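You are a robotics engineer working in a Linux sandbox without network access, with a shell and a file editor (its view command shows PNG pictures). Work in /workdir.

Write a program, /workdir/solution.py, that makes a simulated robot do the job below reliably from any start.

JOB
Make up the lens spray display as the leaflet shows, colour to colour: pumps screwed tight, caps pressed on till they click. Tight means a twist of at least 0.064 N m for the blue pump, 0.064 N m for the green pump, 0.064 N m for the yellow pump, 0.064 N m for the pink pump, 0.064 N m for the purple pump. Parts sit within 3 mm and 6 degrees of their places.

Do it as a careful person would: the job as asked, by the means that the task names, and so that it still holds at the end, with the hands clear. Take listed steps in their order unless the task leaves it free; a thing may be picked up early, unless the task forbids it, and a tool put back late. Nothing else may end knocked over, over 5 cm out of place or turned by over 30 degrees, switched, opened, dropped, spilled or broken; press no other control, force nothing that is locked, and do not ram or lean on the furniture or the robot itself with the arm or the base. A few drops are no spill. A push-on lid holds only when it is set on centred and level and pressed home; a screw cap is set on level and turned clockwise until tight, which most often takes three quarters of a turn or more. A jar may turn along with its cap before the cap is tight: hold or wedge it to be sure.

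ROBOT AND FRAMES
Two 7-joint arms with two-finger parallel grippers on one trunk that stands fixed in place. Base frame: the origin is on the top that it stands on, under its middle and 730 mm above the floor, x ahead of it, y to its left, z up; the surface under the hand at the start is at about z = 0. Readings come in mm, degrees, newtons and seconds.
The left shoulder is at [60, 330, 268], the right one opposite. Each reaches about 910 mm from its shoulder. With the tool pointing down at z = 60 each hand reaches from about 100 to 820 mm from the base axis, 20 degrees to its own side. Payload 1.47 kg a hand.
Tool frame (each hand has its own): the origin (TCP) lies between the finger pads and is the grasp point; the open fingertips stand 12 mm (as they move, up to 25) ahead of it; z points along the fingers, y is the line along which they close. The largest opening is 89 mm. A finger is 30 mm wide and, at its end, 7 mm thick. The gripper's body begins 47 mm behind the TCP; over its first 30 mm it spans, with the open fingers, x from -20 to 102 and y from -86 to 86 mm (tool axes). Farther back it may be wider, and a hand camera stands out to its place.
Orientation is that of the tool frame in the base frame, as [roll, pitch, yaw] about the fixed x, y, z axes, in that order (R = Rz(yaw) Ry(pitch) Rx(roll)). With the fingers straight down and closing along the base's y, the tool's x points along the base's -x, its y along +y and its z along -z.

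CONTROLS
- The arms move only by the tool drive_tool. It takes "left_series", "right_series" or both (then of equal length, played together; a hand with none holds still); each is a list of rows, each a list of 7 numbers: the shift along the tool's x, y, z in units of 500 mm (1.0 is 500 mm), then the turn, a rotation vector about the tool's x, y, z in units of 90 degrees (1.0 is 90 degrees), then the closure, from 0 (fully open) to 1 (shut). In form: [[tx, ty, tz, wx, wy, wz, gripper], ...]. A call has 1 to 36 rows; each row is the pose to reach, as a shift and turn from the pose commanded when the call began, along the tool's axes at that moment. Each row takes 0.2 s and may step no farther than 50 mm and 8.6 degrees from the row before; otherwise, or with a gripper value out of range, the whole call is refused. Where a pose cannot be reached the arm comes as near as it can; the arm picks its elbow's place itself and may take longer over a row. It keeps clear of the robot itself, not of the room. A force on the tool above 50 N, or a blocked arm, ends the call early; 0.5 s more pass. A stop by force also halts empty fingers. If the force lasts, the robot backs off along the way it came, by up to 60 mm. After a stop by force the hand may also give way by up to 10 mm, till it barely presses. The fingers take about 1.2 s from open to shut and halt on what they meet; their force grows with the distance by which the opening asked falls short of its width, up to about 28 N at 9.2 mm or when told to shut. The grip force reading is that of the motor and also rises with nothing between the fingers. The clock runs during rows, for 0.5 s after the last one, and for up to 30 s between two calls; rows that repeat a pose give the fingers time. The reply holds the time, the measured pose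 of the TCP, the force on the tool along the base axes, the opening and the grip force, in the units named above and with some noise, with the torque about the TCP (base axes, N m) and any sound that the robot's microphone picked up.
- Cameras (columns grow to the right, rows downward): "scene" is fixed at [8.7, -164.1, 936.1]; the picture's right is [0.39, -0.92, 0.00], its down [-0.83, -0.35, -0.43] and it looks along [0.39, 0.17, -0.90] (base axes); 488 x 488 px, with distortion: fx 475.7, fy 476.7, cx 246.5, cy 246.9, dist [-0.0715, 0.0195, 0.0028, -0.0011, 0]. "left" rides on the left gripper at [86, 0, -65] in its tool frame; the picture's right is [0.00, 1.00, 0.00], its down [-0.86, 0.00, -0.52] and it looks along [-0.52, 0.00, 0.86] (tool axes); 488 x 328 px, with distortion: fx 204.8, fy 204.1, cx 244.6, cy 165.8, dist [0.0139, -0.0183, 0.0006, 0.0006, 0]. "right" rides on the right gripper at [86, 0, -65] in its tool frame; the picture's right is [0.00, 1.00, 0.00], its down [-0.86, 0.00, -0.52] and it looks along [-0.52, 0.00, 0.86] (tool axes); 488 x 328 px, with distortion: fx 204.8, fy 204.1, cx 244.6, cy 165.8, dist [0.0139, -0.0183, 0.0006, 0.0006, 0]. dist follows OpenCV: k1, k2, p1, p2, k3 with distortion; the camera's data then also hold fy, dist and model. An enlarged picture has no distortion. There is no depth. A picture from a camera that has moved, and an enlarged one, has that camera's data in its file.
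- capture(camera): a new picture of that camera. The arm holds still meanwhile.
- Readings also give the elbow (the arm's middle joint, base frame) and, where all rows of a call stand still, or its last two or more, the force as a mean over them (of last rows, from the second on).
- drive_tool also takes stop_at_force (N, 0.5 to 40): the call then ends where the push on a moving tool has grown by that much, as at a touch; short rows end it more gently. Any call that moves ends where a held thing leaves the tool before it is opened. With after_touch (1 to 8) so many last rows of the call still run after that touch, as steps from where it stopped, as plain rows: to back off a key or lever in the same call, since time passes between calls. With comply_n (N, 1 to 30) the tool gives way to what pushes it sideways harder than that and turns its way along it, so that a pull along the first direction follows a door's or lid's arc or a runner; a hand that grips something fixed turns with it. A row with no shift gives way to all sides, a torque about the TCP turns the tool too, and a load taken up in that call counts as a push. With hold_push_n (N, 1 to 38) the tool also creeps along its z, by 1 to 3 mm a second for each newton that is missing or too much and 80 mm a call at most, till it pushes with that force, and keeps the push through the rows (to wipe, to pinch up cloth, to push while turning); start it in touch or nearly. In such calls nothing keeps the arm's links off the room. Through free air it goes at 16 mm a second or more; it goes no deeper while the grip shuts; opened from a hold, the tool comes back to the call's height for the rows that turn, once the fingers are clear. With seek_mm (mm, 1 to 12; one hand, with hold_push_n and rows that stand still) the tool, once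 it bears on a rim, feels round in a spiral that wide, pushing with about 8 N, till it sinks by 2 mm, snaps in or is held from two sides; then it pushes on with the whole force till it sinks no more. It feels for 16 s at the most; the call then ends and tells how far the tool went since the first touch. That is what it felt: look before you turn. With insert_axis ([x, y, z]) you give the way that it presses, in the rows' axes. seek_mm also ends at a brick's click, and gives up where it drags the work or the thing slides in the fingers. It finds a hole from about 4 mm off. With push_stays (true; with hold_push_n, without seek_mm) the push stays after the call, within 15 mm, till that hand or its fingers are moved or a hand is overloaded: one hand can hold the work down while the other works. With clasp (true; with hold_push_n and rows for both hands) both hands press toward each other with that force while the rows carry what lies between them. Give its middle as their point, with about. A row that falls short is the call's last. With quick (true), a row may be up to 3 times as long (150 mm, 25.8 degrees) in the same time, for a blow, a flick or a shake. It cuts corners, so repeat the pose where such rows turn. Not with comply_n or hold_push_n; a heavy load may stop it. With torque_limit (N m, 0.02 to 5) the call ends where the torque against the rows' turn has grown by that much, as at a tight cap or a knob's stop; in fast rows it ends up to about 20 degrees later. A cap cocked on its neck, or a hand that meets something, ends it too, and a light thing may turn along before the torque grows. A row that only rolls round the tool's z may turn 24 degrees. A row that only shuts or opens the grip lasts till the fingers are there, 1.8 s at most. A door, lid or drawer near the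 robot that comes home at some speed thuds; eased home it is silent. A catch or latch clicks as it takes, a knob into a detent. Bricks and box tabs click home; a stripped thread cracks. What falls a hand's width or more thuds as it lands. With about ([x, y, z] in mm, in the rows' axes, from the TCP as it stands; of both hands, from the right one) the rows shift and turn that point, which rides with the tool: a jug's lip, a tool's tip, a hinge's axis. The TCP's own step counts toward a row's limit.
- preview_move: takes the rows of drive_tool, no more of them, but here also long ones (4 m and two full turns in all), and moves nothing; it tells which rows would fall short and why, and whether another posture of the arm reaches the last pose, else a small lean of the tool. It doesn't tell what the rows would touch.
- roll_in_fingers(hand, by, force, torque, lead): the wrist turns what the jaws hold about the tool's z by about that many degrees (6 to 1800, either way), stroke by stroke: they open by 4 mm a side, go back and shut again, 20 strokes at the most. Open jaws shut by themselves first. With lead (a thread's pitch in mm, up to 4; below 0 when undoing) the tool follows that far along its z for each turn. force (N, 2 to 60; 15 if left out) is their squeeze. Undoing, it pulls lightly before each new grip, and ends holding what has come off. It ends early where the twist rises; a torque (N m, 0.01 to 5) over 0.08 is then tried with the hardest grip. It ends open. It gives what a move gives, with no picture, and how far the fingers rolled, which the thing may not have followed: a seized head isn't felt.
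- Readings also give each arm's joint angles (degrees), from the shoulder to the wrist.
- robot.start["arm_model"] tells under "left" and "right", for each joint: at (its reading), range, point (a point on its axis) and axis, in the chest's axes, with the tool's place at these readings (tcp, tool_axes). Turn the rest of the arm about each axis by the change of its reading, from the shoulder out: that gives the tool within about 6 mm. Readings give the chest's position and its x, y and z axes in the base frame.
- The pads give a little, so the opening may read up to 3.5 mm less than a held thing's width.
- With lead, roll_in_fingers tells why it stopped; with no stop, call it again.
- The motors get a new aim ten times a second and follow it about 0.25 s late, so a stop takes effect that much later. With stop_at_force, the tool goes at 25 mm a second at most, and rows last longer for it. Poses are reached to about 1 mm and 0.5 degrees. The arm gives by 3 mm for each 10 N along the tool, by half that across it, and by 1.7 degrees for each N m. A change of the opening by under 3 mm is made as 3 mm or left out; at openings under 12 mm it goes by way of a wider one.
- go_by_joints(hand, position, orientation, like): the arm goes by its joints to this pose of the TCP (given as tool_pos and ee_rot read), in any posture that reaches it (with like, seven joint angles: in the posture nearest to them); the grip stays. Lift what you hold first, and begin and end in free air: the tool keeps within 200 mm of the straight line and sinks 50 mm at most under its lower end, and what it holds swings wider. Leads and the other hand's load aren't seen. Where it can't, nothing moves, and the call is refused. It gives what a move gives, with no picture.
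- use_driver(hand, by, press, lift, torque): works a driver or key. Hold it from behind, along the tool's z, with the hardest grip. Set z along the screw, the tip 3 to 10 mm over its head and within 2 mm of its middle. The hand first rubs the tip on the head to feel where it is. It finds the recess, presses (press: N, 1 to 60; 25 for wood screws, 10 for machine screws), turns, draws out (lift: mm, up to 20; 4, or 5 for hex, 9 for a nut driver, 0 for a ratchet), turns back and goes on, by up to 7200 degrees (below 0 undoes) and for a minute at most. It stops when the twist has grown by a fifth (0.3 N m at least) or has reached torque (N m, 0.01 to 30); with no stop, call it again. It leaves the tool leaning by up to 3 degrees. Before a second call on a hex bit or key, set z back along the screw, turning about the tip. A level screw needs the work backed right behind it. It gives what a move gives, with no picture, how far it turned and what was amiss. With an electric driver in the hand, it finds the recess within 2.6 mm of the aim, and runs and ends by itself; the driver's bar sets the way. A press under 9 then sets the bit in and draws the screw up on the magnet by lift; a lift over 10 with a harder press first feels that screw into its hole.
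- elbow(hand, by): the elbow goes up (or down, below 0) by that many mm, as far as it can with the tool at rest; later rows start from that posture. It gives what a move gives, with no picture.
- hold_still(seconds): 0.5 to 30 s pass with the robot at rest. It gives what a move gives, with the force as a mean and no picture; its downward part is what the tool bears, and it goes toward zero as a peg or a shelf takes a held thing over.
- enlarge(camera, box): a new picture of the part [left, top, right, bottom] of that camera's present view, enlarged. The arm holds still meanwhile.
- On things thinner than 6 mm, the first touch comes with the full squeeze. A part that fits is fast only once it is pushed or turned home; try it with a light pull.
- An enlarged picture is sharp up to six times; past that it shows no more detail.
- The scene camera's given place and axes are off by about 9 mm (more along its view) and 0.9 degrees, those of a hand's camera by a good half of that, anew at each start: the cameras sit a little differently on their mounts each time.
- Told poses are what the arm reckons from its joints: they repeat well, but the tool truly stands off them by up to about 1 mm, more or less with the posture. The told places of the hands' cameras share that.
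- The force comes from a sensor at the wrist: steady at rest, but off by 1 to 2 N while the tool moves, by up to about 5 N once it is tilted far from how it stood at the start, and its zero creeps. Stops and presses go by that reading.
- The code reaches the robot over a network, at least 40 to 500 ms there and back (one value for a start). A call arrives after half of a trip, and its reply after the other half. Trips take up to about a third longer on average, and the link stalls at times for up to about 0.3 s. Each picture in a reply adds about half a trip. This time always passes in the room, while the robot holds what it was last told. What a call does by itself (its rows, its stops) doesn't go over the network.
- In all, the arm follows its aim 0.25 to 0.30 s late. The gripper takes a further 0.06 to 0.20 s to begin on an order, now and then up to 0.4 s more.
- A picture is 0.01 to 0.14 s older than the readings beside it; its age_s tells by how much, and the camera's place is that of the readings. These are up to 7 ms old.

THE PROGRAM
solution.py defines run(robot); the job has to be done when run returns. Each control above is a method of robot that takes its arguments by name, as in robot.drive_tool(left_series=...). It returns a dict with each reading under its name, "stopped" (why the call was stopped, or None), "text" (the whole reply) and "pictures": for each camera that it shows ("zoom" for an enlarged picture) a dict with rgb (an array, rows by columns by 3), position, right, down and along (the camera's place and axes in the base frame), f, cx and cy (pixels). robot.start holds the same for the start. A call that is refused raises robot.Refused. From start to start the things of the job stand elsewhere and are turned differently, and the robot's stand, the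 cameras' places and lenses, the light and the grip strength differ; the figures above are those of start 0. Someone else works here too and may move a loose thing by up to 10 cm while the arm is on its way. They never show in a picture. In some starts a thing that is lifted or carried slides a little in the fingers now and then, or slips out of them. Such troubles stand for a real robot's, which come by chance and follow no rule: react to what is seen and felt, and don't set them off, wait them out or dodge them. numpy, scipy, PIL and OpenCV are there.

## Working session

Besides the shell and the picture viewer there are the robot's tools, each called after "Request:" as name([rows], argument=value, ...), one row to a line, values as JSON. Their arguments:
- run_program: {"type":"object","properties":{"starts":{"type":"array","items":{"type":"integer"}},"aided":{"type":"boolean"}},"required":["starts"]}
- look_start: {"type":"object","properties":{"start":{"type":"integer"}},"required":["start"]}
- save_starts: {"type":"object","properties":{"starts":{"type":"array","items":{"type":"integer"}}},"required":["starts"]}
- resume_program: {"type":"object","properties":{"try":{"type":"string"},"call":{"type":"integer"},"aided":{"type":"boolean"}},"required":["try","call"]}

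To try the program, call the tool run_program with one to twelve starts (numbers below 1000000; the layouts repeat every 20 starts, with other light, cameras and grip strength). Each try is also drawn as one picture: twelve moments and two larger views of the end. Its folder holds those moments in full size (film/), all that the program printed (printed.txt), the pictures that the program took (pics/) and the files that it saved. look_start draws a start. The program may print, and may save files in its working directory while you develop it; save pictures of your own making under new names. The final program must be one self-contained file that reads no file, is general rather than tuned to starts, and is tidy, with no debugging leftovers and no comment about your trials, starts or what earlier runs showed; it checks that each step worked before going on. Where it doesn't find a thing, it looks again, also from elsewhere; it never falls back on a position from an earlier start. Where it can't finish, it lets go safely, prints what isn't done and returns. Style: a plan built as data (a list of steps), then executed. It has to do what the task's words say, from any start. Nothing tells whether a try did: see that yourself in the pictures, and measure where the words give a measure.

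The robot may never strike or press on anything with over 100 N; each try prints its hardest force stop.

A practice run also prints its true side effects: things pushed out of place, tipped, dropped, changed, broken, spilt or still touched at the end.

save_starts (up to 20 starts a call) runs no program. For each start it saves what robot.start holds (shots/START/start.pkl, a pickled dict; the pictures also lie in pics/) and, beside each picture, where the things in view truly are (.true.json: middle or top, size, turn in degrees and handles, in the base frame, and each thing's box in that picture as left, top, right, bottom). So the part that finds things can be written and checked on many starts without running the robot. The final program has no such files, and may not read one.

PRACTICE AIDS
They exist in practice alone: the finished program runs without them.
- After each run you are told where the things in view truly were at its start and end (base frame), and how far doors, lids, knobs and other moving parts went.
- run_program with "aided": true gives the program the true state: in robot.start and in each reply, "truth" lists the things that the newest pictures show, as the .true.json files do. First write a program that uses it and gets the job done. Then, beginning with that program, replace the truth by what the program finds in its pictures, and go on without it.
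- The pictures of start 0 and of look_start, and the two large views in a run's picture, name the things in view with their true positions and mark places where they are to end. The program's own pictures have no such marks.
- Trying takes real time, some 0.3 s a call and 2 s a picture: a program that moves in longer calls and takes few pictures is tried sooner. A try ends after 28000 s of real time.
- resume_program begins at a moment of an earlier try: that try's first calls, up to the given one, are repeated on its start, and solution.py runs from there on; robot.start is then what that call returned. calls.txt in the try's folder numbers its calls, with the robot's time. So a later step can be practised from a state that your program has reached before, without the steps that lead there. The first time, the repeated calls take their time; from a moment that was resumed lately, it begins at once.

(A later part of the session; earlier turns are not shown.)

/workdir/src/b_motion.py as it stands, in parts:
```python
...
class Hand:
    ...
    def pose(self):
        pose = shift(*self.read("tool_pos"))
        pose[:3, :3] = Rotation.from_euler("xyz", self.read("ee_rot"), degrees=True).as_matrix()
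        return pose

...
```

Request:
run_program(starts=[40,41,42,43,44,45,46,47,48,49,50,51], aided=true)

```text
start 40: the program ran to its end; ended at 10049 s after 2114 calls; force stops 0; side effects: green bottle on the floor; green pump on the floor; purple bottle on the floor; purple pump on the floor; picture: runs/027_start40/film.png
truly, at the start (base frame, mm): counter block middle [361.0, -54.0, 14.0], turned -88.0 degrees; blue bottle middle [372.0, 178.0, 39.0], turned -83.0 degrees; green bottle middle [171.0, 120.0, 39.0], turned 62.0 degrees; yellow bottle middle [462.0, 232.0, 39.0], turned -27.0 degrees; pink bottle middle [229.0, 27.0, 39.0], turned -25.0 degrees; purple bottle middle [105.0, 187.0, 39.0], turned -146.0 degrees; header card middle [407.0, -317.0, 83.0], turned -1.0 degrees; blue pump middle [481.0, 130.0, 12.0], turned -123.0 degrees; blue cap middle [254.0, -48.0, 12.0], turned 97.0 degrees; green pump middle [547.0, -130.0, 49.0], turned 108.0 degrees; green cap middle [578.0, 180.0, 12.0], turned 113.0 degrees; yellow pump middle [213.0, -240.0, 12.0], turned -111.0 degrees; yellow cap middle [285.0, 40.0, 12.0], turned -141.0 degrees; pink pump middle [434.0, -121.0, 12.0], turned 89.0 degrees; pink cap middle [379.0, -224.0, 12.0], turned 127.0 degrees; purple pump middle [273.0, -226.0, 12.0], turned -86.0 degrees
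truly, at the end (base frame, mm): counter block middle [355.0, -56.0, 14.0], turned -90.0 degrees; blue bottle middle [236.0, 241.0, 14.0], turned 131.0 degrees; yellow bottle middle [256.0, -47.0, 14.0], turned -103.0 degrees; pink bottle middle [261.0, -354.0, 14.0], turned -139.0 degrees; header card middle [407.0, -317.0, 83.0], turned -2.0 degrees; blue pump middle [256.0, 234.0, 14.0], turned 71.0 degrees; blue cap middle [237.0, -112.0, 12.0], turned 107.0 degrees; green cap middle [578.0, 180.0, 12.0], turned 113.0 degrees; yellow pump middle [246.0, -29.0, 14.0], turned -153.0 degrees; yellow cap middle [285.0, 40.0, 12.0], turned -141.0 degrees; pink pump middle [254.0, -374.0, 14.0], turned -19.0 degrees; pink cap middle [379.0, -224.0, 12.0], turned 127.0 degrees; purple cap middle [247.0, 121.0, 12.0], turned -129.0 degrees; oval sun lens middle [255.0, 325.0, 24.0], turned -90.0 degrees; square sun lens middle [255.0, 405.0, 24.0], turned -90.0 degrees; card holder middle [407.0, -319.0, 10.0], turned -2.0 degrees
 167  350.5 !! fit pump (blue pump) : drive_tool was refused: the rows must be a list of 1 to 36 entries
 206  429.6 !! fit pump (green pump) : drive_tool was refused: the rows must be a list of 1 to 36 entries
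 221  459.5   watch block 0.08 3 [ 0.  0.  0. -0.  0. -0.] LOST err [ 1.8  3.  -0.4] tilt 0/0
 221  459.5 !! fit pump (yellow pump) : the block is not where it was
 221  459.5 unload yellow pump
 231  477.7 search ['block']
 279  570.4 !! fit pump (pink pump) : drive_tool was refused: the rows must be a list of 1 to 36 entries
 322  661.6 !! fit pump (purple pump) : drive_tool was refused: the rows must be a list of 1 to 36 entries
 330  672.6   watch block 0.11 4 [ 0.  0.  0.  0. -0.  0.] LOST err [ 0.4 -0.2 -0.4] tilt 0/0
Traceback (most recent call last):
  File "solution.py", line 2130, in run
    try: _run(robot)
         ~~~~^^^^^^^
  File "solution.py", line 2050, in run
    execute(bench, plan)
    ~~~~~~~^^^^^^^^^^^^^
  File "solution.py", line 2040, in execute
    step.action(bench, step.part, step.tries > 1)
    ~~~~~~~~~~~^^^^^^^^^^^^^^^^^^^^^^^^^^^^^^^^^^
  File "solution.py", line 2121, in a
    if NOW[0]>LIMIT: raise SystemError('time')
                     ^^^^^^^^^^^^^^^^^^^^^^^^^
SystemError: time

calls 2114 t 10048.9 cpu 7070 seeks 4

start 41: the program ran to its end; ended at 7822 s after 1915 calls; force stops 0; side effects: none; picture: runs/027_start41/film.png
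truly, at the start (base frame, mm): counter block middle [380.0, 20.0, 14.0], turned -90.0 degrees; blue bottle middle [191.0, 122.0, 39.0], turned -5.0 degrees; green bottle middle [530.0, 355.0, 39.0], turned -2.0 degrees; yellow bottle middle [462.0, 190.0, 39.0], turned 77.0 degrees; pink bottle middle [304.0, 272.0, 39.0], turned -84.0 degrees; purple bottle middle [129.0, 251.0, 39.0], turned 7.0 degrees; header card middle [363.0, -199.0, 83.0], turned -1.0 degrees; blue pump middle [421.0, 277.0, 12.0], turned -13.0 degrees; blue cap middle [189.0, 42.0, 12.0], turned -174.0 degrees; green pump middle [474.0, -274.0, 12.0], turned 160.0 degrees; green cap middle [458.0, -37.0, 12.0], turned 167.0 degrees; yellow pump middle [457.0, -93.0, 12.0], turned 63.0 degrees; yellow cap middle [379.0, -136.0, 12.0], turned -88.0 degrees; pink pump middle [283.0, -49.0, 12.0], turned -96.0 degrees; pink cap middle [306.0, 111.0, 12.0], turned -148.0 degrees; purple pump middle [252.0, -131.0, 12.0], turned 161.0 degrees
truly, at the end (base frame, mm): counter block middle [369.0, 25.0, 14.0], turned -91.0 degrees; blue bottle middle [390.0, 229.0, 14.0], turned -145.0 degrees; green bottle middle [320.0, 17.0, 39.0], turned -89.0 degrees; yellow bottle middle [250.0, 15.0, 14.0], turned -166.0 degrees; pink bottle middle [267.0, -266.0, 14.0], turned -155.0 degrees; purple bottle middle [163.0, 256.0, 14.0], turned 116.0 degrees; header card middle [363.0, -205.0, 83.0], turned -1.0 degrees; blue pump middle [385.0, 209.0, 14.0], turned -16.0 degrees; blue cap middle [189.0, 42.0, 12.0], turned -174.0 degrees; green pump middle [302.0, 16.0, 28.0], turned 49.0 degrees; green cap middle [458.0, -37.0, 12.0], turned 167.0 degrees; yellow pump middle [255.0, -5.0, 14.0],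 turned 14.0 degrees; yellow cap middle [164.0, -44.0, 12.0], turned 100.0 degrees; pink pump middle [258.0, -247.0, 14.0], turned -155.0 degrees; pink cap middle [306.0, 111.0, 12.0], turned -148.0 degrees; purple pump middle [252.0, -131.0, 12.0], turned 161.0 degrees
  46  105.4   in hand yellow cap [ 8.6  0.1 -8.6 -0.  -7.   0. ] err [ 0.2 -7.3  6.9] tilt 7/0
  52  115.8 laid aside yellow cap
 136  304.0 !! seat bottle (purple bottle) : the fingers did not shut on the purple bottle as they should
 146  316.7 !! seat bottle (purple bottle) : the fingers did not shut on the purple bottle as they should
 154  330.7 !! seat bottle (purple bottle) : the fingers did not shut on the purple bottle as they should
 162  348.1 !! seat bottle (purple bottle) : the fingers did not shut on the purple bottle as they should
 170  363.6 !! seat bottle (purple bottle) : the fingers did not shut on the purple bottle as they should
 176  370.0   refind purple bottle 0.32 2 [ 0.  0. -0. -0. -0.  0.] LOST err [-34.4  -3.3  24.5] tilt 0/90
 176  370.0 !! seat bottle (purple bottle) : the purple bottle is not where it was
Traceback (most recent call last):
  File "solution.py", line 2130, in run
    try: _run(robot)
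         ~~~~^^^^^^^
  File "solution.py", line 2050, in run
    execute(bench, plan)
    ~~~~~~~^^^^^^^^^^^^^
  File "solution.py", line 2040, in execute
    step.action(bench, step.part, step.tries > 1)
    ~~~~~~~~~~~^^^^^^^^^^^^^^^^^^^^^^^^^^^^^^^^^^
  File "solution.py", line 2121, in a
    if NOW[0]>LIMIT: raise SystemError('time')
                     ^^^^^^^^^^^^^^^^^^^^^^^^^
SystemError: time

calls 1915 t 7821.5 cpu 4823 seeks 3

start 42: the program ran to its end; ended at 343 s after 190 calls; force stops 0; side effects: none; picture: runs/027_start42/film.png
truly, at the start (base frame, mm): counter block middle [330.0, -30.0, 14.0], turned -90.0 degrees; blue bottle middle [401.0, 178.0, 39.0], turned 44.0 degrees; green bottle middle [108.0, 142.0, 39.0], turned -178.0 degrees; yellow bottle middle [348.0, 221.0, 39.0], turned -76.0 degrees; pink bottle middle [445.0, 262.0, 39.0], turned 110.0 degrees; purple bottle middle [246.0, 195.0, 39.0], turned -147.0 degrees; header card middle [330.0, -253.0, 83.0], turned 0.0 degrees; blue pump middle [156.0, 211.0, 12.0], turned -24.0 degrees; blue cap middle [436.0, -311.0, 12.0], turned 51.0 degrees; green pump middle [171.0, -241.0, 12.0], turned 77.0 degrees; green cap middle [281.0, -195.0, 12.0], turned 25.0 degrees; yellow pump middle [234.0, -15.0, 12.0], turned 3.0 degrees; yellow cap middle [243.0, 59.0, 12.0], turned -6.0 degrees; pink pump middle [410.0, 94.0, 12.0], turned -69.0 degrees; pink cap middle [154.0, -59.0, 12.0], turned 90.0 degrees; purple pump middle [106.0, -30.0, 12.0], turned -89.0 degrees
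truly, at the end (base frame, mm): counter block middle [330.0, -30.0, 14.0], turned -90.0 degrees; blue bottle middle [401.0, 178.0, 39.0], turned 44.0 degrees; green bottle middle [108.0, 142.0, 39.0], turned -178.0 degrees; yellow bottle middle [348.0, 221.0, 39.0], turned -76.0 degrees; pink bottle middle [445.0, 262.0, 39.0], turned 110.0 degrees; purple bottle middle [246.0, 195.0, 39.0], turned -147.0 degrees; header card middle [330.0, -253.0, 83.0], turned 0.0 degrees; blue pump middle [156.0, 211.0, 12.0], turned -24.0 degrees; blue cap middle [436.0, -311.0, 12.0], turned 51.0 degrees; green pump middle [171.0, -241.0, 12.0], turned 77.0 degrees; green cap middle [281.0, -195.0, 12.0], turned 25.0 degrees; yellow pump middle [234.0, -15.0, 12.0], turned 3.0 degrees; yellow cap middle [243.0, 59.0, 12.0], turned -6.0 degrees; pink pump middle [410.0, 94.0, 12.0], turned -69.0 degrees; pink cap middle [154.0, -59.0, 12.0], turned 90.0 degrees; purple pump middle [106.0, -30.0, 12.0], turned -89.0 degrees
  34   61.4 !! survey : the block is not found
  67  116.1 !! survey : the block is not found
  99  168.8 !! survey : the block is not found
 131  221.0 !! survey : the block is not found
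 163  283.1 !! survey : the block is not found
 191  340.6 !! survey : the block is not found
Not done: survey, since the block is not found.
Not done: clear round block, since it was not tried.
Not done: seat bottle (blue bottle), since it was not tried.
Not done: seat bottle (green bottle), since it was not tried.
Not done: seat bottle (yellow bottle), since it was not tried.
Not done: seat bottle (pink bottle), since it was not tried.
Not done: seat bottle (purple bottle), since it was not tried.
Not done: fit pump (blue pump), since it was not tried.
Not done: fit pump (green pump), since it was not tried.
Not done: fit pump (yellow pump), since it was not tried.
Not done: fit pump (pink pump), since it was not tried.
Not done: fit pump (purple pump), since it was not tried.
Not done: press cap (blue cap), since it was not tried.
Not done: press cap (green cap), since it was not tried.
Not done: press cap (yellow cap), since it was not tried.
Not done: press cap (pink cap), since it was not tried.
Not done: press cap (purple cap), since it was not tried.
Not done: put holder back, since it was not tried.
Not done: slot card (card), since it was not tried.
Not done: inspect, since it was not tried.
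Not done: withdraw, since it was not tried.
calls 190 t 340.6 cpu 11 seeks 0

start 43: the program ran to its end; ended at 1370 s after 681 calls; force stops 0; side effects: spray card is still touched; picture: runs/027_start43/film.png
truly, at the start (base frame, mm): counter block middle [330.0, 20.0, 14.0], turned -90.0 degrees; blue bottle middle [387.0, 279.0, 39.0], turned 5.0 degrees; green bottle middle [115.0, 129.0, 39.0], turned 51.0 degrees; yellow bottle middle [364.0, 226.0, 39.0], turned -116.0 degrees; pink bottle middle [147.0, 270.0, 39.0], turned 3.0 degrees; purple bottle middle [218.0, 225.0, 39.0], turned -178.0 degrees; header card middle [336.0, -229.0, 83.0], turned 5.0 degrees; blue pump middle [135.0, 1.0, 12.0], turned 93.0 degrees; blue cap middle [397.0, 86.0, 12.0], turned 85.0 degrees; green pump middle [191.0, -3.0, 12.0], turned 120.0 degrees; green cap middle [190.0, 69.0, 12.0], turned -118.0 degrees; yellow pump middle [468.0, 229.0, 12.0], turned -86.0 degrees; yellow cap middle [259.0, -25.0, 12.0], turned -135.0 degrees; pink pump middle [213.0, 132.0, 12.0], turned -26.0 degrees; pink cap middle [80.0, -135.0, 12.0], turned 27.0 degrees; purple pump middle [411.0, -128.0, 12.0], turned -84.0 degrees
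truly, at the end (base frame, mm): counter block middle [329.0, 20.0, 14.0], turned -90.0 degrees; blue bottle middle [255.0, 88.0, 26.0], turned -51.0 degrees; green bottle middle [256.0, 41.0, 29.0], turned 0.0 degrees; yellow bottle middle [318.0, 20.0, 47.0], turned 180.0 degrees; pink bottle middle [147.0, 270.0, 39.0], turned 3.0 degrees; purple bottle middle [268.0, -287.0, 14.0], turned 151.0 degrees; header card middle [330.0, -300.0, 251.0], turned 90.0 degrees; blue pump middle [241.0, 74.0, 19.0], turned 102.0 degrees; blue cap middle [397.0, 86.0, 12.0], turned 85.0 degrees; green pump middle [238.0, 35.0, 21.0], turned -65.0 degrees; green cap middle [190.0, 69.0, 12.0], turned -118.0 degrees; yellow cap middle [259.0, -25.0, 12.0], turned -135.0 degrees; pink pump middle [213.0, 132.0, 12.0], turned -26.0 degrees; pink cap middle [80.0, -135.0, 12.0], turned 27.0 degrees; purple pump middle [247.0, -287.0, 14.0], turned 91.0 degrees; purple cap middle [289.0, 241.0, 12.0], turned -51.0 degrees
 100  185.1 !! seat bottle (pink bottle) : the fingers did not shut on the pink bottle as they should
 129  237.6 !! seat bottle (pink bottle) : the fingers did not shut on the pink bottle as they should
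 139  249.8 !! seat bottle (pink bottle) : the fingers did not shut on the pink bottle as they should
 150  271.6 !! seat bottle (pink bottle) : the fingers did not shut on the pink bottle as they should
 160  291.9 !! seat bottle (pink bottle) : the fingers did not shut on the pink bottle as they should
 168  309.3 !! seat bottle (pink bottle) : the fingers did not shut on the pink bottle as they should
 208  394.4 !! fit pump (blue pump) : drive_tool was refused: the rows must be a list of 1 to 36 entries
 221  416.5   in hand green pump [-3.2  0.2  4.1 -0.  -4.6  0. ] err [4.3 4.8 1.1] tilt 5/1
 238  438.6 !! fit pump (green pump) : the green pump does not go into its place
Traceback (most recent call last):
  File "solution.py", line 2130, in run
    try: _run(robot)
         ~~~~^^^^^^^
  File "solution.py", line 2050, in run
    execute(bench, plan)
    ~~~~~~~^^^^^^^^^^^^^
  File "solution.py", line 2040, in execute
    step.action(bench, step.part, step.tries > 1)
    ~~~~~~~~~~~^^^^^^^^^^^^^^^^^^^^^^^^^^^^^^^^^^
  File "solution.py", line 2121, in a
    if NOW[0]>LIMIT: raise SystemError('time')
                     ^^^^^^^^^^^^^^^^^^^^^^^^^
SystemError: time

calls 681 t 1368.7 cpu 352 seeks 4

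start 44: the program ran to its end; ended at 7197 s after 1999 calls; force stops 0; side effects: none; picture: runs/027_start44/film.png
truly, at the start (base frame, mm): counter block middle [330.0, 20.0, 14.0], turned -90.0 degrees; blue bottle middle [465.0, 310.0, 39.0], turned -60.0 degrees; green bottle middle [229.0, 186.0, 39.0], turned 128.0 degrees; yellow bottle middle [225.0, 315.0, 39.0], turned -72.0 degrees; pink bottle middle [395.0, 315.0, 39.0], turned 44.0 degrees; purple bottle middle [35.0, 213.0, 39.0], turned -88.0 degrees; header card middle [355.0, -241.0, 83.0], turned 31.0 degrees; blue pump middle [329.0, 219.0, 11.0], turned 113.0 degrees; blue cap middle [65.0, 71.0, 12.0], turned -33.0 degrees; green pump middle [425.0, -111.0, 12.0], turned 146.0 degrees; green cap middle [400.0, -11.0, 12.0], turned 70.0 degrees; yellow pump middle [467.0, 220.0, 12.0], turned -97.0 degrees; yellow cap middle [179.0, -162.0, 12.0], turned -48.0 degrees; pink pump middle [386.0, 232.0, 11.0], turned -9.0 degrees; pink cap middle [239.0, 54.0, 12.0], turned -45.0 degrees; purple pump middle [499.0, 44.0, 12.0], turned 90.0 degrees
truly, at the end (base frame, mm): counter block middle [321.0, 20.0, 14.0], turned -85.0 degrees; blue bottle middle [377.0, 114.0, 14.0], turned -10.0 degrees; green bottle middle [320.0, 33.0, 57.0], turned 107.0 degrees; yellow bottle middle [375.0, 34.0, 14.0], turned 4.0 degrees; pink bottle middle [314.0, -31.0, 47.0], turned 5.0 degrees; purple bottle middle [467.0, -345.0, 14.0], turned -43.0 degrees; header card middle [355.0, -241.0, 83.0], turned 31.0 degrees; blue pump middle [380.0, 135.0, 14.0], turned 170.0 degrees; blue cap middle [65.0, 71.0, 12.0], turned -33.0 degrees; green pump middle [322.0, 14.0,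 67.0], turned -160.0 degrees; green cap middle [387.0, -53.0, 10.0], turned -90.0 degrees; yellow pump middle [376.0, 13.0, 14.0], turned 4.0 degrees; yellow cap middle [179.0, -162.0, 12.0], turned -48.0 degrees; pink pump middle [314.0, -31.0, 73.0], turned -173.0 degrees; pink cap middle [239.0, 54.0, 12.0], turned -45.0 degrees; purple pump middle [487.0, -346.0, 14.0], turned -91.0 degrees
 164  321.7 !! fit pump (blue pump) : drive_tool was refused: the rows must be a list of 1 to 36 entries
 203  403.0 !! fit pump (yellow pump) : drive_tool was refused: the rows must be a list of 1 to 36 entries
 210  414.1 !! fit pump (pink pump) : the hand met something on its way down to the pink pump
 219  428.2 !! fit pump (blue pump) : the blue pump is not on its bottle
 220  429.7 search ['blue pump']
 229  446.0   watch blue pump 0.28 6 [ 0.  0.  0. -0. -0.  0.] LOST err [-80.   -4.7  39.5] tilt 0/122
 233  456.9   watch blue pump 0.24 9 [ 0.  0.  0. -0. -0.  0.] LOST err [-80.   -4.7  39.5] tilt 0/122
 237  470.4   watch blue pump 0.25 12 [ 0.  0.  0. -0. -0.  0.] LOST err [-80.   -4.7  39.5] tilt 0/122
 241  486.5   watch blue pump 0.25 15 [ 0.  0.  0. -0. -0.  0.] LOST err [-80.   -4.7  39.5] tilt 0/122
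Traceback (most recent call last):
  File "solution.py", line 2130, in run
    try: _run(robot)
         ~~~~^^^^^^^
  File "solution.py", line 2050, in run
    execute(bench, plan)
    ~~~~~~~^^^^^^^^^^^^^
  File "solution.py", line 2040, in execute
    step.action(bench, step.part, step.tries > 1)
    ~~~~~~~~~~~^^^^^^^^^^^^^^^^^^^^^^^^^^^^^^^^^^
  File "solution.py", line 2121, in a
    if NOW[0]>LIMIT: raise SystemError('time')
                     ^^^^^^^^^^^^^^^^^^^^^^^^^
SystemError: time

calls 1999 t 7196.9 cpu 4451 seeks 2

start 45: the program ran to its end; ended at 8986 s after 2050 calls; force stops 0; side effects: none; picture: runs/027_start45/film.png
truly, at the start (base frame, mm): counter block middle [380.0, 20.0, 14.0], turned -90.0 degrees; blue bottle middle [399.0, 271.0, 39.0], turned 64.0 degrees; green bottle middle [323.0, 291.0, 39.0], turned 85.0 degrees; yellow bottle middle [296.0, 82.0, 39.0], turned -170.0 degrees; pink bottle middle [260.0, 280.0, 39.0], turned -81.0 degrees; purple bottle middle [480.0, 207.0, 39.0], turned -59.0 degrees; header card middle [343.0, -235.0, 83.0], turned -31.0 degrees; blue pump middle [468.0, 12.0, 12.0], turned -88.0 degrees; blue cap middle [189.0, 48.0, 12.0], turned 18.0 degrees; green pump middle [258.0, -11.0, 12.0], turned -36.0 degrees; green cap middle [189.0, -86.0, 12.0], turned -73.0 degrees; yellow pump middle [492.0, 280.0, 12.0], turned -158.0 degrees; yellow cap middle [165.0, 100.0, 12.0], turned 13.0 degrees; pink pump middle [371.0, 212.0, 12.0], turned -20.0 degrees; pink cap middle [448.0, 131.0, 12.0], turned 65.0 degrees; purple pump middle [269.0, 158.0, 12.0], turned 138.0 degrees
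truly, at the end (base frame, mm): counter block middle [377.0, 24.0, 14.0], turned -91.0 degrees; blue bottle middle [398.0, 219.0, 14.0], turned -136.0 degrees; green bottle middle [469.0, 74.0, 14.0], turned -119.0 degrees; yellow bottle middle [453.0, -29.0, 14.0], turned 13.0 degrees; pink bottle middle [289.0, 243.0, 14.0], turned -57.0 degrees; purple bottle middle [228.0, -218.0, 14.0], turned 35.0 degrees; header card middle [343.0, -235.0, 83.0], turned -31.0 degrees; blue pump middle [412.0, 204.0, 14.0], turned 44.0 degrees; blue cap middle [189.0, 48.0, 12.0], turned 18.0 degrees; green pump middle [469.0, 95.0, 14.0], turned 180.0 degrees; green cap middle [189.0, -86.0, 12.0], turned -73.0 degrees; yellow pump middle [449.0, -9.0, 14.0], turned 13.0 degrees; yellow cap middle [165.0, 100.0, 12.0], turned 13.0 degrees; pink pump middle [272.0, 254.0, 14.0], turned 57.0 degrees; pink cap middle [451.0, 138.0, 12.0], turned 74.0 degrees; purple pump middle [216.0, -201.0, 14.0], turned 35.0 degrees
 161  322.6 !! fit pump (yellow pump) : drive_tool was refused: the rows must be a list of 1 to 36 entries
 176  347.7   in hand pink pump [-2.8 -0.1  4.5 -0.4 -4.2  0.5] err [5.2 5.1 1.2] tilt 4/0
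 193  372.9 !! fit pump (pink pump) : the pink pump does not go into its place
 194  374.5 unload pink pump
 212  407.3 !! fit pump (purple pump) : the fingers did not shut on the purple pump as they should
 213  409.0 slide [48.   0.2]
 229  434.1 !! fit pump (blue pump) : the blue pump is not where it was
 234  441.1   watch purple pump 0.23 2 [ 0.  0.  0.  0.  0. -0.] LOST err [ 9.3 66.2 -5.6] tilt 90/105
 234  441.1 !! fit pump (green pump) : the green pump is not where it was
Traceback (most recent call last):
  File "solution.py", line 2130, in run
    try: _run(robot)
         ~~~~^^^^^^^
  File "solution.py", line 2050, in run
    execute(bench, plan)
    ~~~~~~~^^^^^^^^^^^^^
  File "solution.py", line 2040, in execute
    step.action(bench, step.part, step.tries > 1)
    ~~~~~~~~~~~^^^^^^^^^^^^^^^^^^^^^^^^^^^^^^^^^^
  File "solution.py", line 2121, in a
    if NOW[0]>LIMIT: raise SystemError('time')
                     ^^^^^^^^^^^^^^^^^^^^^^^^^
SystemError: time

calls 2050 t 8985.5 cpu 6027 seeks 2

start 46: the program ran to its end; ended at 5207 s after 2059 calls; force stops 0; side effects: purple bottle on the floor; purple pump on the floor; picture: runs/027_start46/film.png
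truly, at the start (base frame, mm): counter block middle [287.0, 33.0, 14.0], turned -82.0 degrees; blue bottle middle [102.0, 81.0, 39.0], turned -53.0 degrees; green bottle middle [165.0, 146.0, 39.0], turned -54.0 degrees; yellow bottle middle [392.0, 145.0, 39.0], turned -7.0 degrees; pink bottle middle [458.0, 324.0, 39.0], turned -140.0 degrees; purple bottle middle [233.0, 244.0, 39.0], turned 4.0 degrees; header card middle [315.0, -243.0, 83.0], turned 2.0 degrees; blue pump middle [494.0, 201.0, 12.0], turned 97.0 degrees; blue cap middle [384.0, 90.0, 12.0], turned 137.0 degrees; green pump middle [497.0, 114.0, 11.0], turned -20.0 degrees; green cap middle [178.0, -63.0, 12.0], turned 90.0 degrees; yellow pump middle [177.0, 67.0, 12.0], turned -130.0 degrees; yellow cap middle [440.0, -176.0, 12.0], turned -112.0 degrees; pink pump middle [417.0, 213.0, 12.0], turned 24.0 degrees; pink cap middle [90.0, -14.0, 12.0], turned 38.0 degrees; purple pump middle [464.0, -138.0, 11.0], turned -82.0 degrees
truly, at the end (base frame, mm): counter block middle [286.0, 35.0, 14.0], turned -82.0 degrees; blue bottle middle [112.0, 149.0, 14.0], turned 97.0 degrees; green bottle middle [267.0, 84.0, 47.0], turned -82.0 degrees; yellow bottle middle [271.0, 44.0, 57.0], turned -84.0 degrees; pink bottle middle [359.0, 42.0, 14.0], turned 85.0 degrees; header card middle [315.0, -248.0, 83.0], turned 2.0 degrees; blue pump middle [124.0, 132.0, 14.0], turned -143.0 degrees; blue cap middle [384.0, 90.0, 12.0], turned 137.0 degrees; green pump middle [368.0, 230.0, 11.0], turned 89.0 degrees; green cap middle [178.0, -63.0, 12.0], turned 90.0 degrees; yellow pump middle [268.0, 56.0, 74.0], turned -147.0 degrees; yellow cap middle [440.0, -176.0, 12.0], turned -112.0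 degrees; pink pump middle [368.0, 23.0, 14.0], turned 25.0 degrees; purple cap middle [404.0, 320.0, 12.0], turned 76.0 degrees; pump holder middle [456.0, 19.0, 28.0], turned -90.0 degrees; leaflet middle [630.0, 65.0, 133.0], turned -90.0 degrees
 139  259.9   in hand blue pump [-4.1 -0.2  4.3 -0.3 -4.8  0.3] err [5.8 7.4 2.6] tilt 5/0
 156  285.0 !! fit pump (blue pump) : the blue pump does not go into its place
 157  286.5 unload blue pump
 207  384.2 !! fit pump (yellow pump) : drive_tool was refused: the rows must be a list of 1 to 36 entries
 212  391.1 !! fit pump (pink pump) : the pink pump is not where it was
 250  474.2 !! fit pump (blue pump) : drive_tool was refused: the rows must be a list of 1 to 36 entries
 251  475.9 slide [-32.  -0.]
 292  546.5 !! fit pump (green pump) : the green pump does not go into its place
 293  548.0 unload green pump
Traceback (most recent call last):
  File "solution.py", line 2130, in run
    try: _run(robot)
         ~~~~^^^^^^^
  File "solution.py", line 2050, in run
    execute(bench, plan)
    ~~~~~~~^^^^^^^^^^^^^
  File "solution.py", line 2040, in execute
    step.action(bench, step.part, step.tries > 1)
    ~~~~~~~~~~~^^^^^^^^^^^^^^^^^^^^^^^^^^^^^^^^^^
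  File "solution.py", line 2121, in a
    if NOW[0]>LIMIT: raise SystemError('time')
                     ^^^^^^^^^^^^^^^^^^^^^^^^^
SystemError: time

calls 2059 t 5207.1 cpu 2142 seeks 2

start 47: the program ran to its end; ended at 6140 s after 2250 calls; force stops 0; side effects: none; picture: runs/027_start47/film.png
truly, at the start (base frame, mm): counter block middle [348.0, -13.0, 14.0], turned -99.0 degrees; blue bottle middle [327.0, 263.0, 39.0], turned 31.0 degrees; green bottle middle [247.0, 228.0, 39.0], turned 174.0 degrees; yellow bottle middle [253.0, 113.0, 39.0], turned 8.0 degrees; pink bottle middle [524.0, 270.0, 39.0], turned 47.0 degrees; purple bottle middle [444.0, 312.0, 39.0], turned -160.0 degrees; header card middle [355.0, -192.0, 83.0], turned 2.0 degrees; blue pump middle [352.0, -284.0, 12.0], turned -171.0 degrees; blue cap middle [510.0, -158.0, 12.0], turned 151.0 degrees; green pump middle [454.0, 50.0, 12.0], turned -117.0 degrees; green cap middle [171.0, -116.0, 12.0], turned -96.0 degrees; yellow pump middle [227.0, -63.0, 12.0], turned 17.0 degrees; yellow cap middle [133.0, 136.0, 12.0], turned -140.0 degrees; pink pump middle [568.0, -167.0, 12.0], turned -93.0 degrees; pink cap middle [186.0, 123.0, 12.0], turned 52.0 degrees; purple pump middle [401.0, 194.0, 12.0], turned 164.0 degrees
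truly, at the end (base frame, mm): counter block middle [338.0, -14.0, 14.0], turned -115.0 degrees; blue bottle middle [260.0, 161.0, 14.0], turned 113.0 degrees; green bottle middle [374.0, 196.0, 14.0], turned -29.0 degrees; yellow bottle middle [255.0, 245.0, 14.0], turned 8.0 degrees; pink bottle middle [307.0, -271.0, 19.0], turned -107.0 degrees; purple bottle middle [286.0, -100.0, 47.0], turned -115.0 degrees; header card middle [355.0, -198.0, 83.0], turned 2.0 degrees; blue pump middle [241.0, 153.0, 14.0], turned 114.0 degrees; blue cap middle [510.0, -158.0, 12.0], turned 151.0 degrees; green pump middle [364.0, 178.0, 14.0], turned 151.0 degrees; green cap middle [171.0, -116.0, 12.0], turned -96.0 degrees; yellow pump middle [258.0, 225.0, 14.0], turned -172.0 degrees; yellow cap middle [133.0, 136.0, 12.0], turned -140.0 degrees; pink pump middle [314.0, -251.0, 22.0], turned 170.0 degrees; pink cap middle [186.0, 123.0, 12.0], turned 52.0 degrees; purple pump middle [221.0, 23.0, 11.0], turned -179.0 degrees
 168  379.4 !! fit pump (blue pump) : drive_tool was refused: the rows must be a list of 1 to 36 entries
 208  467.3 !! fit pump (green pump) : drive_tool was refused: the rows must be a list of 1 to 36 entries
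 248  553.0 !! fit pump (yellow pump) : drive_tool was refused: the rows must be a list of 1 to 36 entries
 289  637.1 !! fit pump (pink pump) : drive_tool was refused: the rows must be a list of 1 to 36 entries
 295  650.6   refind purple pump 0.67 2 [  0.   27.7 -60.8 -30.    0.   -0. ]  err [-0.3 -0.6  0.4] tilt 90/90
 295  650.6 !! fit pump (purple pump) : the purple pump is not where it was
 305  668.5 !! fit pump (blue pump) : the blue pump is not on its bottle
 306  670.0 search ['blue pump']
 315  678.0   watch blue pump 0.48 6 [ -35.7 -122.   -62.4   43.8   82.1  -43.8]  err [ 0.1 -1.2 -2.6] tilt 90
Traceback (most recent call last):
  File "solution.py", line 2130, in run
    try: _run(robot)
         ~~~~^^^^^^^
  File "solution.py", line 2050, in run
    execute(bench, plan)
    ~~~~~~~^^^^^^^^^^^^^
  File "solution.py", line 2040, in execute
    step.action(bench, step.part, step.tries > 1)
    ~~~~~~~~~~~^^^^^^^^^^^^^^^^^^^^^^^^^^^^^^^^^^
  File "solution.py", line 2121, in a
    if NOW[0]>LIMIT: raise SystemError('time')
                     ^^^^^^^^^^^^^^^^^^^^^^^^^
SystemError: time

calls 2250 t 6138.5 cpu 2493 seeks 3

start 48: the program ran to its end; ended at 6564 s after 2211 calls; force stops 0; side effects: green bottle on the floor; green pump on the floor; picture: runs/027_start48/film.png
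truly, at the start (base frame, mm): counter block middle [336.0, -18.0, 14.0], turned 80.0 degrees; blue bottle middle [278.0, 159.0, 39.0], turned -56.0 degrees; green bottle middle [216.0, 45.0, 39.0], turned -68.0 degrees; yellow bottle middle [425.0, 292.0, 39.0], turned 169.0 degrees; pink bottle middle [180.0, 168.0, 39.0], turned 11.0 degrees; purple bottle middle [395.0, 192.0, 39.0], turned 155.0 degrees; header card middle [345.0, -217.0, 83.0], turned -2.0 degrees; blue pump middle [479.0, 26.0, 49.0], turned -74.0 degrees; blue cap middle [442.0, 74.0, 12.0], turned -125.0 degrees; green pump middle [222.0, -33.0, 12.0], turned -58.0 degrees; green cap middle [91.0, 186.0, 12.0], turned -6.0 degrees; yellow pump middle [441.0, -82.0, 12.0], turned -34.0 degrees; yellow cap middle [479.0, -161.0, 12.0], turned -22.0 degrees; pink pump middle [325.0, 276.0, 12.0], turned 155.0 degrees; pink cap middle [111.0, 27.0, 12.0], turned -170.0 degrees; purple pump middle [496.0, 232.0, 12.0], turned 136.0 degrees
truly, at the end (base frame, mm): counter block middle [328.0, -12.0, 14.0], turned 80.0 degrees; blue bottle middle [371.0, -127.0, 33.0], turned 170.0 degrees; green bottle middle [340.0, -445.0, -716.0], turned -114.0 degrees; yellow bottle middle [340.0, -14.0, 47.0], turned -100.0 degrees; pink bottle middle [249.0, 4.0, 14.0], turned -127.0 degrees; purple bottle middle [389.0, 202.0, 14.0], turned -116.0 degrees; header card middle [345.0, -217.0, 83.0], turned -2.0 degrees; blue pump middle [388.0, -133.0, 24.0], turned 64.0 degrees; blue cap middle [442.0, 74.0, 12.0], turned -125.0 degrees; green pump middle [340.0, -466.0, -716.0], turned 1.0 degrees; green cap middle [91.0, 186.0, 12.0], turned -6.0 degrees; yellow pump middle [340.0, -14.0, 73.0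], turned 152.0 degrees; yellow cap middle [479.0, -161.0, 12.0], turned -22.0 degrees; pink pump middle [232.0, 17.0, 14.0], turned -127.0 degrees; pink cap middle [111.0, 27.0, 12.0], turned -170.0 degrees; purple pump middle [387.0, 182.0, 14.0], turned -6.0 degrees
 160  323.8 !! fit pump (blue pump) : drive_tool was refused: the rows must be a list of 1 to 36 entries
 198  404.7 !! fit pump (green pump) : drive_tool was refused: the rows must be a list of 1 to 36 entries
 237  494.1 !! fit pump (pink pump) : drive_tool was refused: the rows must be a list of 1 to 36 entries
 251  521.5   in hand purple pump [-4.7  0.4 -0.2  0.3  1.5 -0.3] err [-5.  -3.1  0.2] tilt 1/4
 283  583.7 !! fit pump (purple pump) : drive_tool was refused: the rows must be a list of 1 to 36 entries
 291  594.2   watch block 0.13 4 [-0.  0.  0.  0.  0. -0.] LOST err [ 0.2  0.4 -0.4] tilt 0/0
 291  594.2 !! fit pump (blue pump) : the block is not where it was
 291  594.2 search ['block']
 301  613.8   watch block 0.26 6 [-0.  0.  0.  0.  0. -0.] LOST err [ 0.2  0.4 -0.4] tilt 0/0
Traceback (most recent call last):
  File "solution.py", line 2130, in run
    try: _run(robot)
         ~~~~^^^^^^^
  File "solution.py", line 2050, in run
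    execute(bench, plan)
    ~~~~~~~^^^^^^^^^^^^^
  File "solution.py", line 2040, in execute
    step.action(bench, step.part, step.tries > 1)
    ~~~~~~~~~~~^^^^^^^^^^^^^^^^^^^^^^^^^^^^^^^^^^
  File "solution.py", line 2121, in a
    if NOW[0]>LIMIT: raise SystemError('time')
                     ^^^^^^^^^^^^^^^^^^^^^^^^^
SystemError: time

calls 2211 t 6563.3 cpu 3477 seeks 1

start 49: the program ran to its end; ended at 1419 s after 580 calls; force stops 0; side effects: none; picture: runs/027_start49/film.png
truly, at the start (base frame, mm): counter block middle [337.0, 64.0, 14.0], turned -85.0 degrees; blue bottle middle [249.0, 211.0, 39.0], turned 134.0 degrees; green bottle middle [89.0, 241.0, 39.0], turned 87.0 degrees; yellow bottle middle [237.0, -37.0, 39.0], turned 15.0 degrees; pink bottle middle [174.0, 172.0, 39.0], turned 127.0 degrees; purple bottle middle [368.0, 244.0, 39.0], turned -120.0 degrees; header card middle [426.0, -215.0, 83.0], turned -3.0 degrees; blue pump middle [492.0, -147.0, 12.0], turned -26.0 degrees; blue cap middle [264.0, -199.0, 12.0], turned 173.0 degrees; green pump middle [495.0, 122.0, 12.0], turned 81.0 degrees; green cap middle [214.0, -158.0, 12.0], turned -55.0 degrees; yellow pump middle [423.0, -144.0, 12.0], turned -152.0 degrees; yellow cap middle [233.0, 60.0, 12.0], turned -104.0 degrees; pink pump middle [448.0, 242.0, 12.0], turned -88.0 degrees; pink cap middle [358.0, -111.0, 12.0], turned 15.0 degrees; purple pump middle [127.0, -29.0, 12.0], turned -21.0 degrees
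truly, at the end (base frame, mm): counter block middle [333.0, 62.0, 14.0], turned -85.0 degrees; blue bottle middle [435.0, 243.0, 14.0], turned -177.0 degrees; green bottle middle [201.0, 124.0, 14.0], turned -68.0 degrees; yellow bottle middle [384.0, 236.0, 14.0], turned 57.0 degrees; pink bottle middle [325.0, 11.0, 47.0], turned 95.0 degrees; purple bottle middle [469.0, -300.0, 14.0], turned 106.0 degrees; header card middle [426.0, -215.0, 83.0], turned -3.0 degrees; blue pump middle [436.0, 222.0, 14.0], turned 3.0 degrees; blue cap middle [264.0, -199.0, 12.0], turned 173.0 degrees; green pump middle [182.0, 116.0, 14.0], turned -68.0 degrees; green cap middle [214.0, -158.0, 12.0], turned -55.0 degrees; yellow pump middle [383.0, 216.0, 14.0], turned 177.0 degrees; yellow cap middle [190.0, 3.0, 12.0], turned 107.0 degrees; pink pump middle [509.0, 250.0, 11.0], turned -173.0 degrees; pink cap middle [358.0, -111.0, 12.0], turned 15.0 degrees; purple pump middle [490.0, -294.0, 14.0], turned -74.0 degrees
 166  367.6 !! fit pump (blue pump) : drive_tool was refused: the rows must be a list of 1 to 36 entries
 211  464.2 !! fit pump (yellow pump) : drive_tool was refused: the rows must be a list of 1 to 36 entries
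 216  473.1   refind pink pump 0.68 2 [-0.  61.5 -6.8 -6.1 -0.   0. ]  err [-0.7  0.7  0.4] tilt 90/90
 216  473.1 !! fit pump (pink pump) : the pink pump is not where it was
 255  564.1 !! fit pump (purple pump) : drive_tool was refused: the rows must be a list of 1 to 36 entries
 266  585.9 !! fit pump (blue pump) : the blue pump is not on its bottle
 267  587.5 search ['blue pump']
 289  650.8   watch blue pump 0.38 15 [0. 0. 0. 0. 0. 0.] LOST err [-116.2  -59.7   52. ] tilt 0/90
 293  669.2   watch blue pump 0.38 18 [0. 0. 0. 0. 0. 0.] LOST err [-116.2  -59.7   52. ] tilt 0/90
Traceback (most recent call last):
  File "solution.py", line 2130, in run
    try: _run(robot)
         ~~~~^^^^^^^
  File "solution.py", line 2050, in run
    execute(bench, plan)
    ~~~~~~~^^^^^^^^^^^^^
  File "solution.py", line 2040, in execute
    step.action(bench, step.part, step.tries > 1)
    ~~~~~~~~~~~^^^^^^^^^^^^^^^^^^^^^^^^^^^^^^^^^^
  File "solution.py", line 2121, in a
    if NOW[0]>LIMIT: raise SystemError('time')
                     ^^^^^^^^^^^^^^^^^^^^^^^^^
SystemError: time

calls 580 t 1418.9 cpu 381 seeks 4

start 50: the program ran to its end; ended at 3475 s after 903 calls; force stops 0; side effects: none; picture: runs/027_start50/film.png
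truly, at the start (base frame, mm): counter block middle [360.0, -65.0, 14.0], turned -89.0 degrees; blue bottle middle [321.0, 156.0, 39.0], turned 178.0 degrees; green bottle middle [267.0, 115.0, 39.0], turned -92.0 degrees; yellow bottle middle [395.0, 150.0, 39.0], turned 6.0 degrees; pink bottle middle [276.0, 24.0, 39.0], turned -165.0 degrees; purple bottle middle [90.0, 91.0, 39.0], turned -98.0 degrees; header card middle [379.0, -350.0, 83.0], turned 1.0 degrees; blue pump middle [446.0, -123.0, 12.0], turned 85.0 degrees; blue cap middle [232.0, -231.0, 12.0], turned 72.0 degrees; green pump middle [386.0, -258.0, 12.0], turned -178.0 degrees; green cap middle [287.0, -68.0, 12.0], turned 99.0 degrees; yellow pump middle [445.0, 19.0, 12.0], turned 71.0 degrees; yellow cap middle [108.0, -75.0, 12.0], turned -155.0 degrees; pink pump middle [450.0, 119.0, 12.0], turned 95.0 degrees; pink cap middle [160.0, 9.0, 12.0], turned 127.0 degrees; purple pump middle [523.0, -311.0, 12.0], turned 89.0 degrees
truly, at the end (base frame, mm): counter block middle [356.0, -65.0, 14.0], turned -91.0 degrees; blue bottle middle [356.0, 179.0, 14.0], turned -9.0 degrees; green bottle middle [274.0, 11.0, 14.0], turned -16.0 degrees; yellow bottle middle [347.0, -302.0, 25.0], turned -172.0 degrees; pink bottle middle [342.0, -91.0, 42.0], turned -151.0 degrees; purple bottle middle [366.0, -149.0, 42.0], turned 135.0 degrees; header card middle [379.0, -355.0, 83.0], turned 1.0 degrees; blue pump middle [446.0, -123.0, 12.0], turned 85.0 degrees; blue cap middle [232.0, -231.0, 12.0], turned 72.0 degrees; green pump middle [269.0, -9.0, 14.0], turned 164.0 degrees; green cap middle [286.0, -68.0, 12.0], turned 99.0 degrees; yellow pump middle [344.0, -282.0, 19.0], turned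 -3.0 degrees; yellow cap middle [108.0, -75.0, 12.0], turned -155.0 degrees; pink pump middle [342.0, -70.0, 42.0], turned -180.0 degrees; pink cap middle [160.0, 9.0, 12.0], turned 127.0 degrees; purple pump middle [381.0, -134.0, 42.0], turned -45.0 degrees
  43   96.5 !! seat bottle (blue bottle) : stopped (left hand): the held thing left the tool; the commanded po
  43   96.5 search ['blue bottle']
 151  370.3 search ['blue bottle']
 186  482.9 !! seat bottle (blue bottle) : the blue bottle is not found
 186  482.9 search ['blue bottle']
 218  599.6 !! seat bottle (blue bottle) : the blue bottle is not found
 218  599.6 search ['blue bottle']
 250  726.0 !! seat bottle (blue bottle) : the blue bottle is not found
 250  726.0 search ['blue bottle']
Traceback (most recent call last):
  File "solution.py", line 2130, in run
    try: _run(robot)
         ~~~~^^^^^^^
  File "solution.py", line 2050, in run
    execute(bench, plan)
    ~~~~~~~^^^^^^^^^^^^^
  File "solution.py", line 2040, in execute
    step.action(bench, step.part, step.tries > 1)
    ~~~~~~~~~~~^^^^^^^^^^^^^^^^^^^^^^^^^^^^^^^^^^
  File "solution.py", line 2121, in a
    if NOW[0]>LIMIT: raise SystemError('time')
                     ^^^^^^^^^^^^^^^^^^^^^^^^^
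SystemError: time

calls 903 t 3474.6 cpu 2285 seeks 3

start 51: the program ran to its end; ended at 246 s after 191 calls; force stops 0; side effects: none; picture: runs/027_start51/film.png
truly, at the start (base frame, mm): counter block middle [300.0, 57.0, 14.0], turned -91.0 degrees; blue bottle middle [256.0, 294.0, 39.0], turned -61.0 degrees; green bottle middle [170.0, -27.0, 39.0], turned 71.0 degrees; yellow bottle middle [394.0, 297.0, 39.0], turned 97.0 degrees; purple bottle middle [88.0, 160.0, 39.0], turned -178.0 degrees; header card middle [336.0, -217.0, 83.0], turned 0.0 degrees; blue pump middle [337.0, -128.0, 12.0], turned -84.0 degrees; blue cap middle [227.0, 241.0, 12.0], turned 121.0 degrees; green cap middle [211.0, -111.0, 12.0], turned 176.0 degrees; yellow pump middle [152.0, 103.0, 12.0], turned 17.0 degrees; yellow cap middle [307.0, 268.0, 12.0], turned 26.0 degrees; pink cap middle [224.0, -4.0, 12.0], turned 1.0 degrees; purple pump middle [411.0, 176.0, 12.0], turned -19.0 degrees; purple cap middle [144.0, 164.0, 12.0], turned 165.0 degrees; card holder middle [336.0, -219.0, 10.0], turned 0.0 degrees; pump holder middle [405.0, 20.0, 28.0], turned -90.0 degrees
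truly, at the end (base frame, mm): counter block middle [300.0, 57.0, 14.0], turned -91.0 degrees; blue bottle middle [256.0, 294.0, 39.0], turned -61.0 degrees; green bottle middle [170.0, -27.0, 39.0], turned 71.0 degrees; yellow bottle middle [394.0, 297.0, 39.0], turned 97.0 degrees; pink bottle middle [46.0, 238.0, 39.0], turned -43.0 degrees; purple bottle middle [88.0, 160.0, 39.0], turned -178.0 degrees; header card middle [336.0, -217.0, 83.0], turned 0.0 degrees; blue pump middle [337.0, -128.0, 12.0], turned -84.0 degrees; blue cap middle [227.0, 241.0, 12.0], turned 121.0 degrees; green pump middle [379.0, -306.0, 12.0], turned -56.0 degrees; green cap middle [211.0, -111.0, 12.0], turned 176.0 degrees; yellow pump middle [152.0, 103.0, 12.0], turned 17.0 degrees; yellow cap middle [307.0, 268.0, 12.0], turned 26.0 degrees; pink pump middle [141.0, 235.0, 12.0], turned -171.0 degrees; pink cap middle [224.0, -4.0, 12.0], turned 1.0 degrees; purple pump middle [411.0, 176.0, 12.0], turned -19.0 degrees
  35   48.7 !! survey : the block is not found
  68   86.4 !! survey : the block is not found
 100  122.5 !! survey : the block is not found
 132  158.0 !! survey : the block is not found
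 164  202.9 !! survey : the block is not found
 192  245.6 !! survey : the block is not found
Not done: survey, since the block is not found.
Not done: clear round block, since it was not tried.
Not done: seat bottle (blue bottle), since it was not tried.
Not done: seat bottle (green bottle), since it was not tried.
Not done: seat bottle (yellow bottle), since it was not tried.
Not done: seat bottle (pink bottle), since it was not tried.
Not done: seat bottle (purple bottle), since it was not tried.
Not done: fit pump (blue pump), since it was not tried.
Not done: fit pump (green pump), since it was not tried.
Not done: fit pump (yellow pump), since it was not tried.
Not done: fit pump (pink pump), since it was not tried.
Not done: fit pump (purple pump), since it was not tried.
Not done: press cap (blue cap), since it was not tried.
Not done: press cap (green cap), since it was not tried.
Not done: press cap (yellow cap), since it was not tried.
Not done: press cap (pink cap), since it was not tried.
Not done: press cap (purple cap), since it was not tried.
Not done: put holder back, since it was not tried.
Not done: slot card (card), since it was not tried.
Not done: inspect, since it was not tried.
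Not done: withdraw, since it was not tried.
calls 191 t 245.6 cpu 10 seeks 0
```

```bash
cd /workdir; du -sh runs; df -h /workdir | tail -1; cat > dev/tr.sh <<'EOF'
# usage: tr.sh run from to [width]
sed 's/the commanded pose.*//; s/the force on the tool changed by as much as was asked/force/; s/stopped in row/st/; s/{.stop_at_force.: \([0-9.]*\)}/f\1/; s/ (left hand)//; s/ (right hand)//' /workdir/runs/$1/trace.txt | awk -v a=$2 -v b=$3 '$1>=a && $1<=b' | cut -c1-${4:-170}
EOF
bash dev/tr.sh 027_start47 130 170
```

```text
3.1G	runs
/dev/vda        252G  4.5G   77G   6% /
 132  296.5   refind blue pump 0.77 2 [ 0.  -0.2 -0.1  0.  -0.  -0. ]  err [ 0.5  0.9 -0.6] tilt 90/90
 133  302.5     r drive f5 [ 338.2 -285.    30.7] w 46.80 F [-0.2  0.7  0. ] M [-0.11, -0.04, 0.0] []
 134  304.0   gripped 22.80 [-0.9  0.  -0.4  0.   0.   0. ]
 136  305.6 REFUSED go_by_joints was refused: it found no way there; nothing moved
 139  315.6   refind block 0.70 1 [-1.7 -0.9 -0.  -0.   0.  -0.1]  err [-0.8  0.6 -0.2] tilt 0/0
 139  315.6   sight [ 0.2  0.2 -0.8 -0.2  0.  -0. ]
 140  319.1     r drive f4 [327.4  94.1 149.9] w 22.80 F [-0.5  0.3  0.5] M [0.01, 0.09, -0.05] []
 142  319.1   in hand blue pump same err [ 0.2 -0.  -1.5] tilt 0/0
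 142  319.1   refind block 0.76 2 [ 0.5 -0.6 -0.  -0.   0.  -0.1]  err [-1.5  0.2 -0.2] tilt 0/0
 142  319.1   sight [-0.1  0.3 -1.2 -0.1  0.2  0.1]
 143  326.7     r drive f3 [327.5  93.2  91.5] w 22.80 F [-0.6  0.2  1.4] M [0.0, 0.02, -0.04] ["st 27: force; 
 145  329.8 SCREW blue pump left 320.00
 150  335.5   refind block 0.87 2 [-0.4  1.6 -0.  -0.   0.  -0.2]  err [ 0.1  0.2 -0.2] tilt 0/0
 150  335.5   sight [ 0.3  0.1 -0.7 -0.1  0.   0. ]
 151  341.8     l drive f5 [347.7  88.9 109. ] w 32.00 F [ 0.5  0.  -0.1] M [0.01, 0.08, -0.01] []
 153  349.6     l drive {'hold_push_n': 4, 'torque_limit': 0.11} [348.   88.2 106.7] w 22.80 F [-0.1  0.3  3.1] M [0.01, 0.1, 0.01] []
 156  355.4     l drive f5 [347.8  89.9 106.6] w 31.60 F [ 0.4 -0.3  0. ] M [0.04, 0.06, -0.01] []
 158  363.7     l drive {'hold_push_n': 4, 'torque_limit': 0.11} [347.8  89.1 104.1] w 22.80 F [-0.7 -0.2  3.4] M [0.04, 0.06, 0.0] []
 161  370.0     l drive f5 [347.7  89.2 104.4] w 32.00 F [0.3 0.  0. ] M [-0.03, 0.03, -0.01] []
 163  373.9     l drive {'hold_push_n': 4, 'torque_limit': 0.11} [347.6  88.8 103.5] w 22.40 F [ 0.1 -0.4  0.5] M [-0.04, 0.06, -0.1] ['st 8: the torque grew by the amoun
 166  378.1     l drive f5 [348.   89.9 103.3] w 31.60 F [ 0.3  0.  -0.3] M [-0.01, 0.04, -0.01] []
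 168  379.4 REFUSED drive_tool was refused: the rows must be a list of 1 to 36 entries
 168  379.4 !! fit pump (blue pump) : drive_tool was refused: the rows must be a list of 1 to 36 entries
 168  379.4 recover
 169  381.2 STEP fit pump (green pump) 1
 169  381.2 TAKE green pump left lean 50 40 at [452.4  42.3  11.4]
 170  382.6     l drive {} [347.9  89.4 203.2] w 35.20 F [ 0.1  0.1 -0.2] M [-0.04, 0.02, -0.01] ['heard: thud']
```

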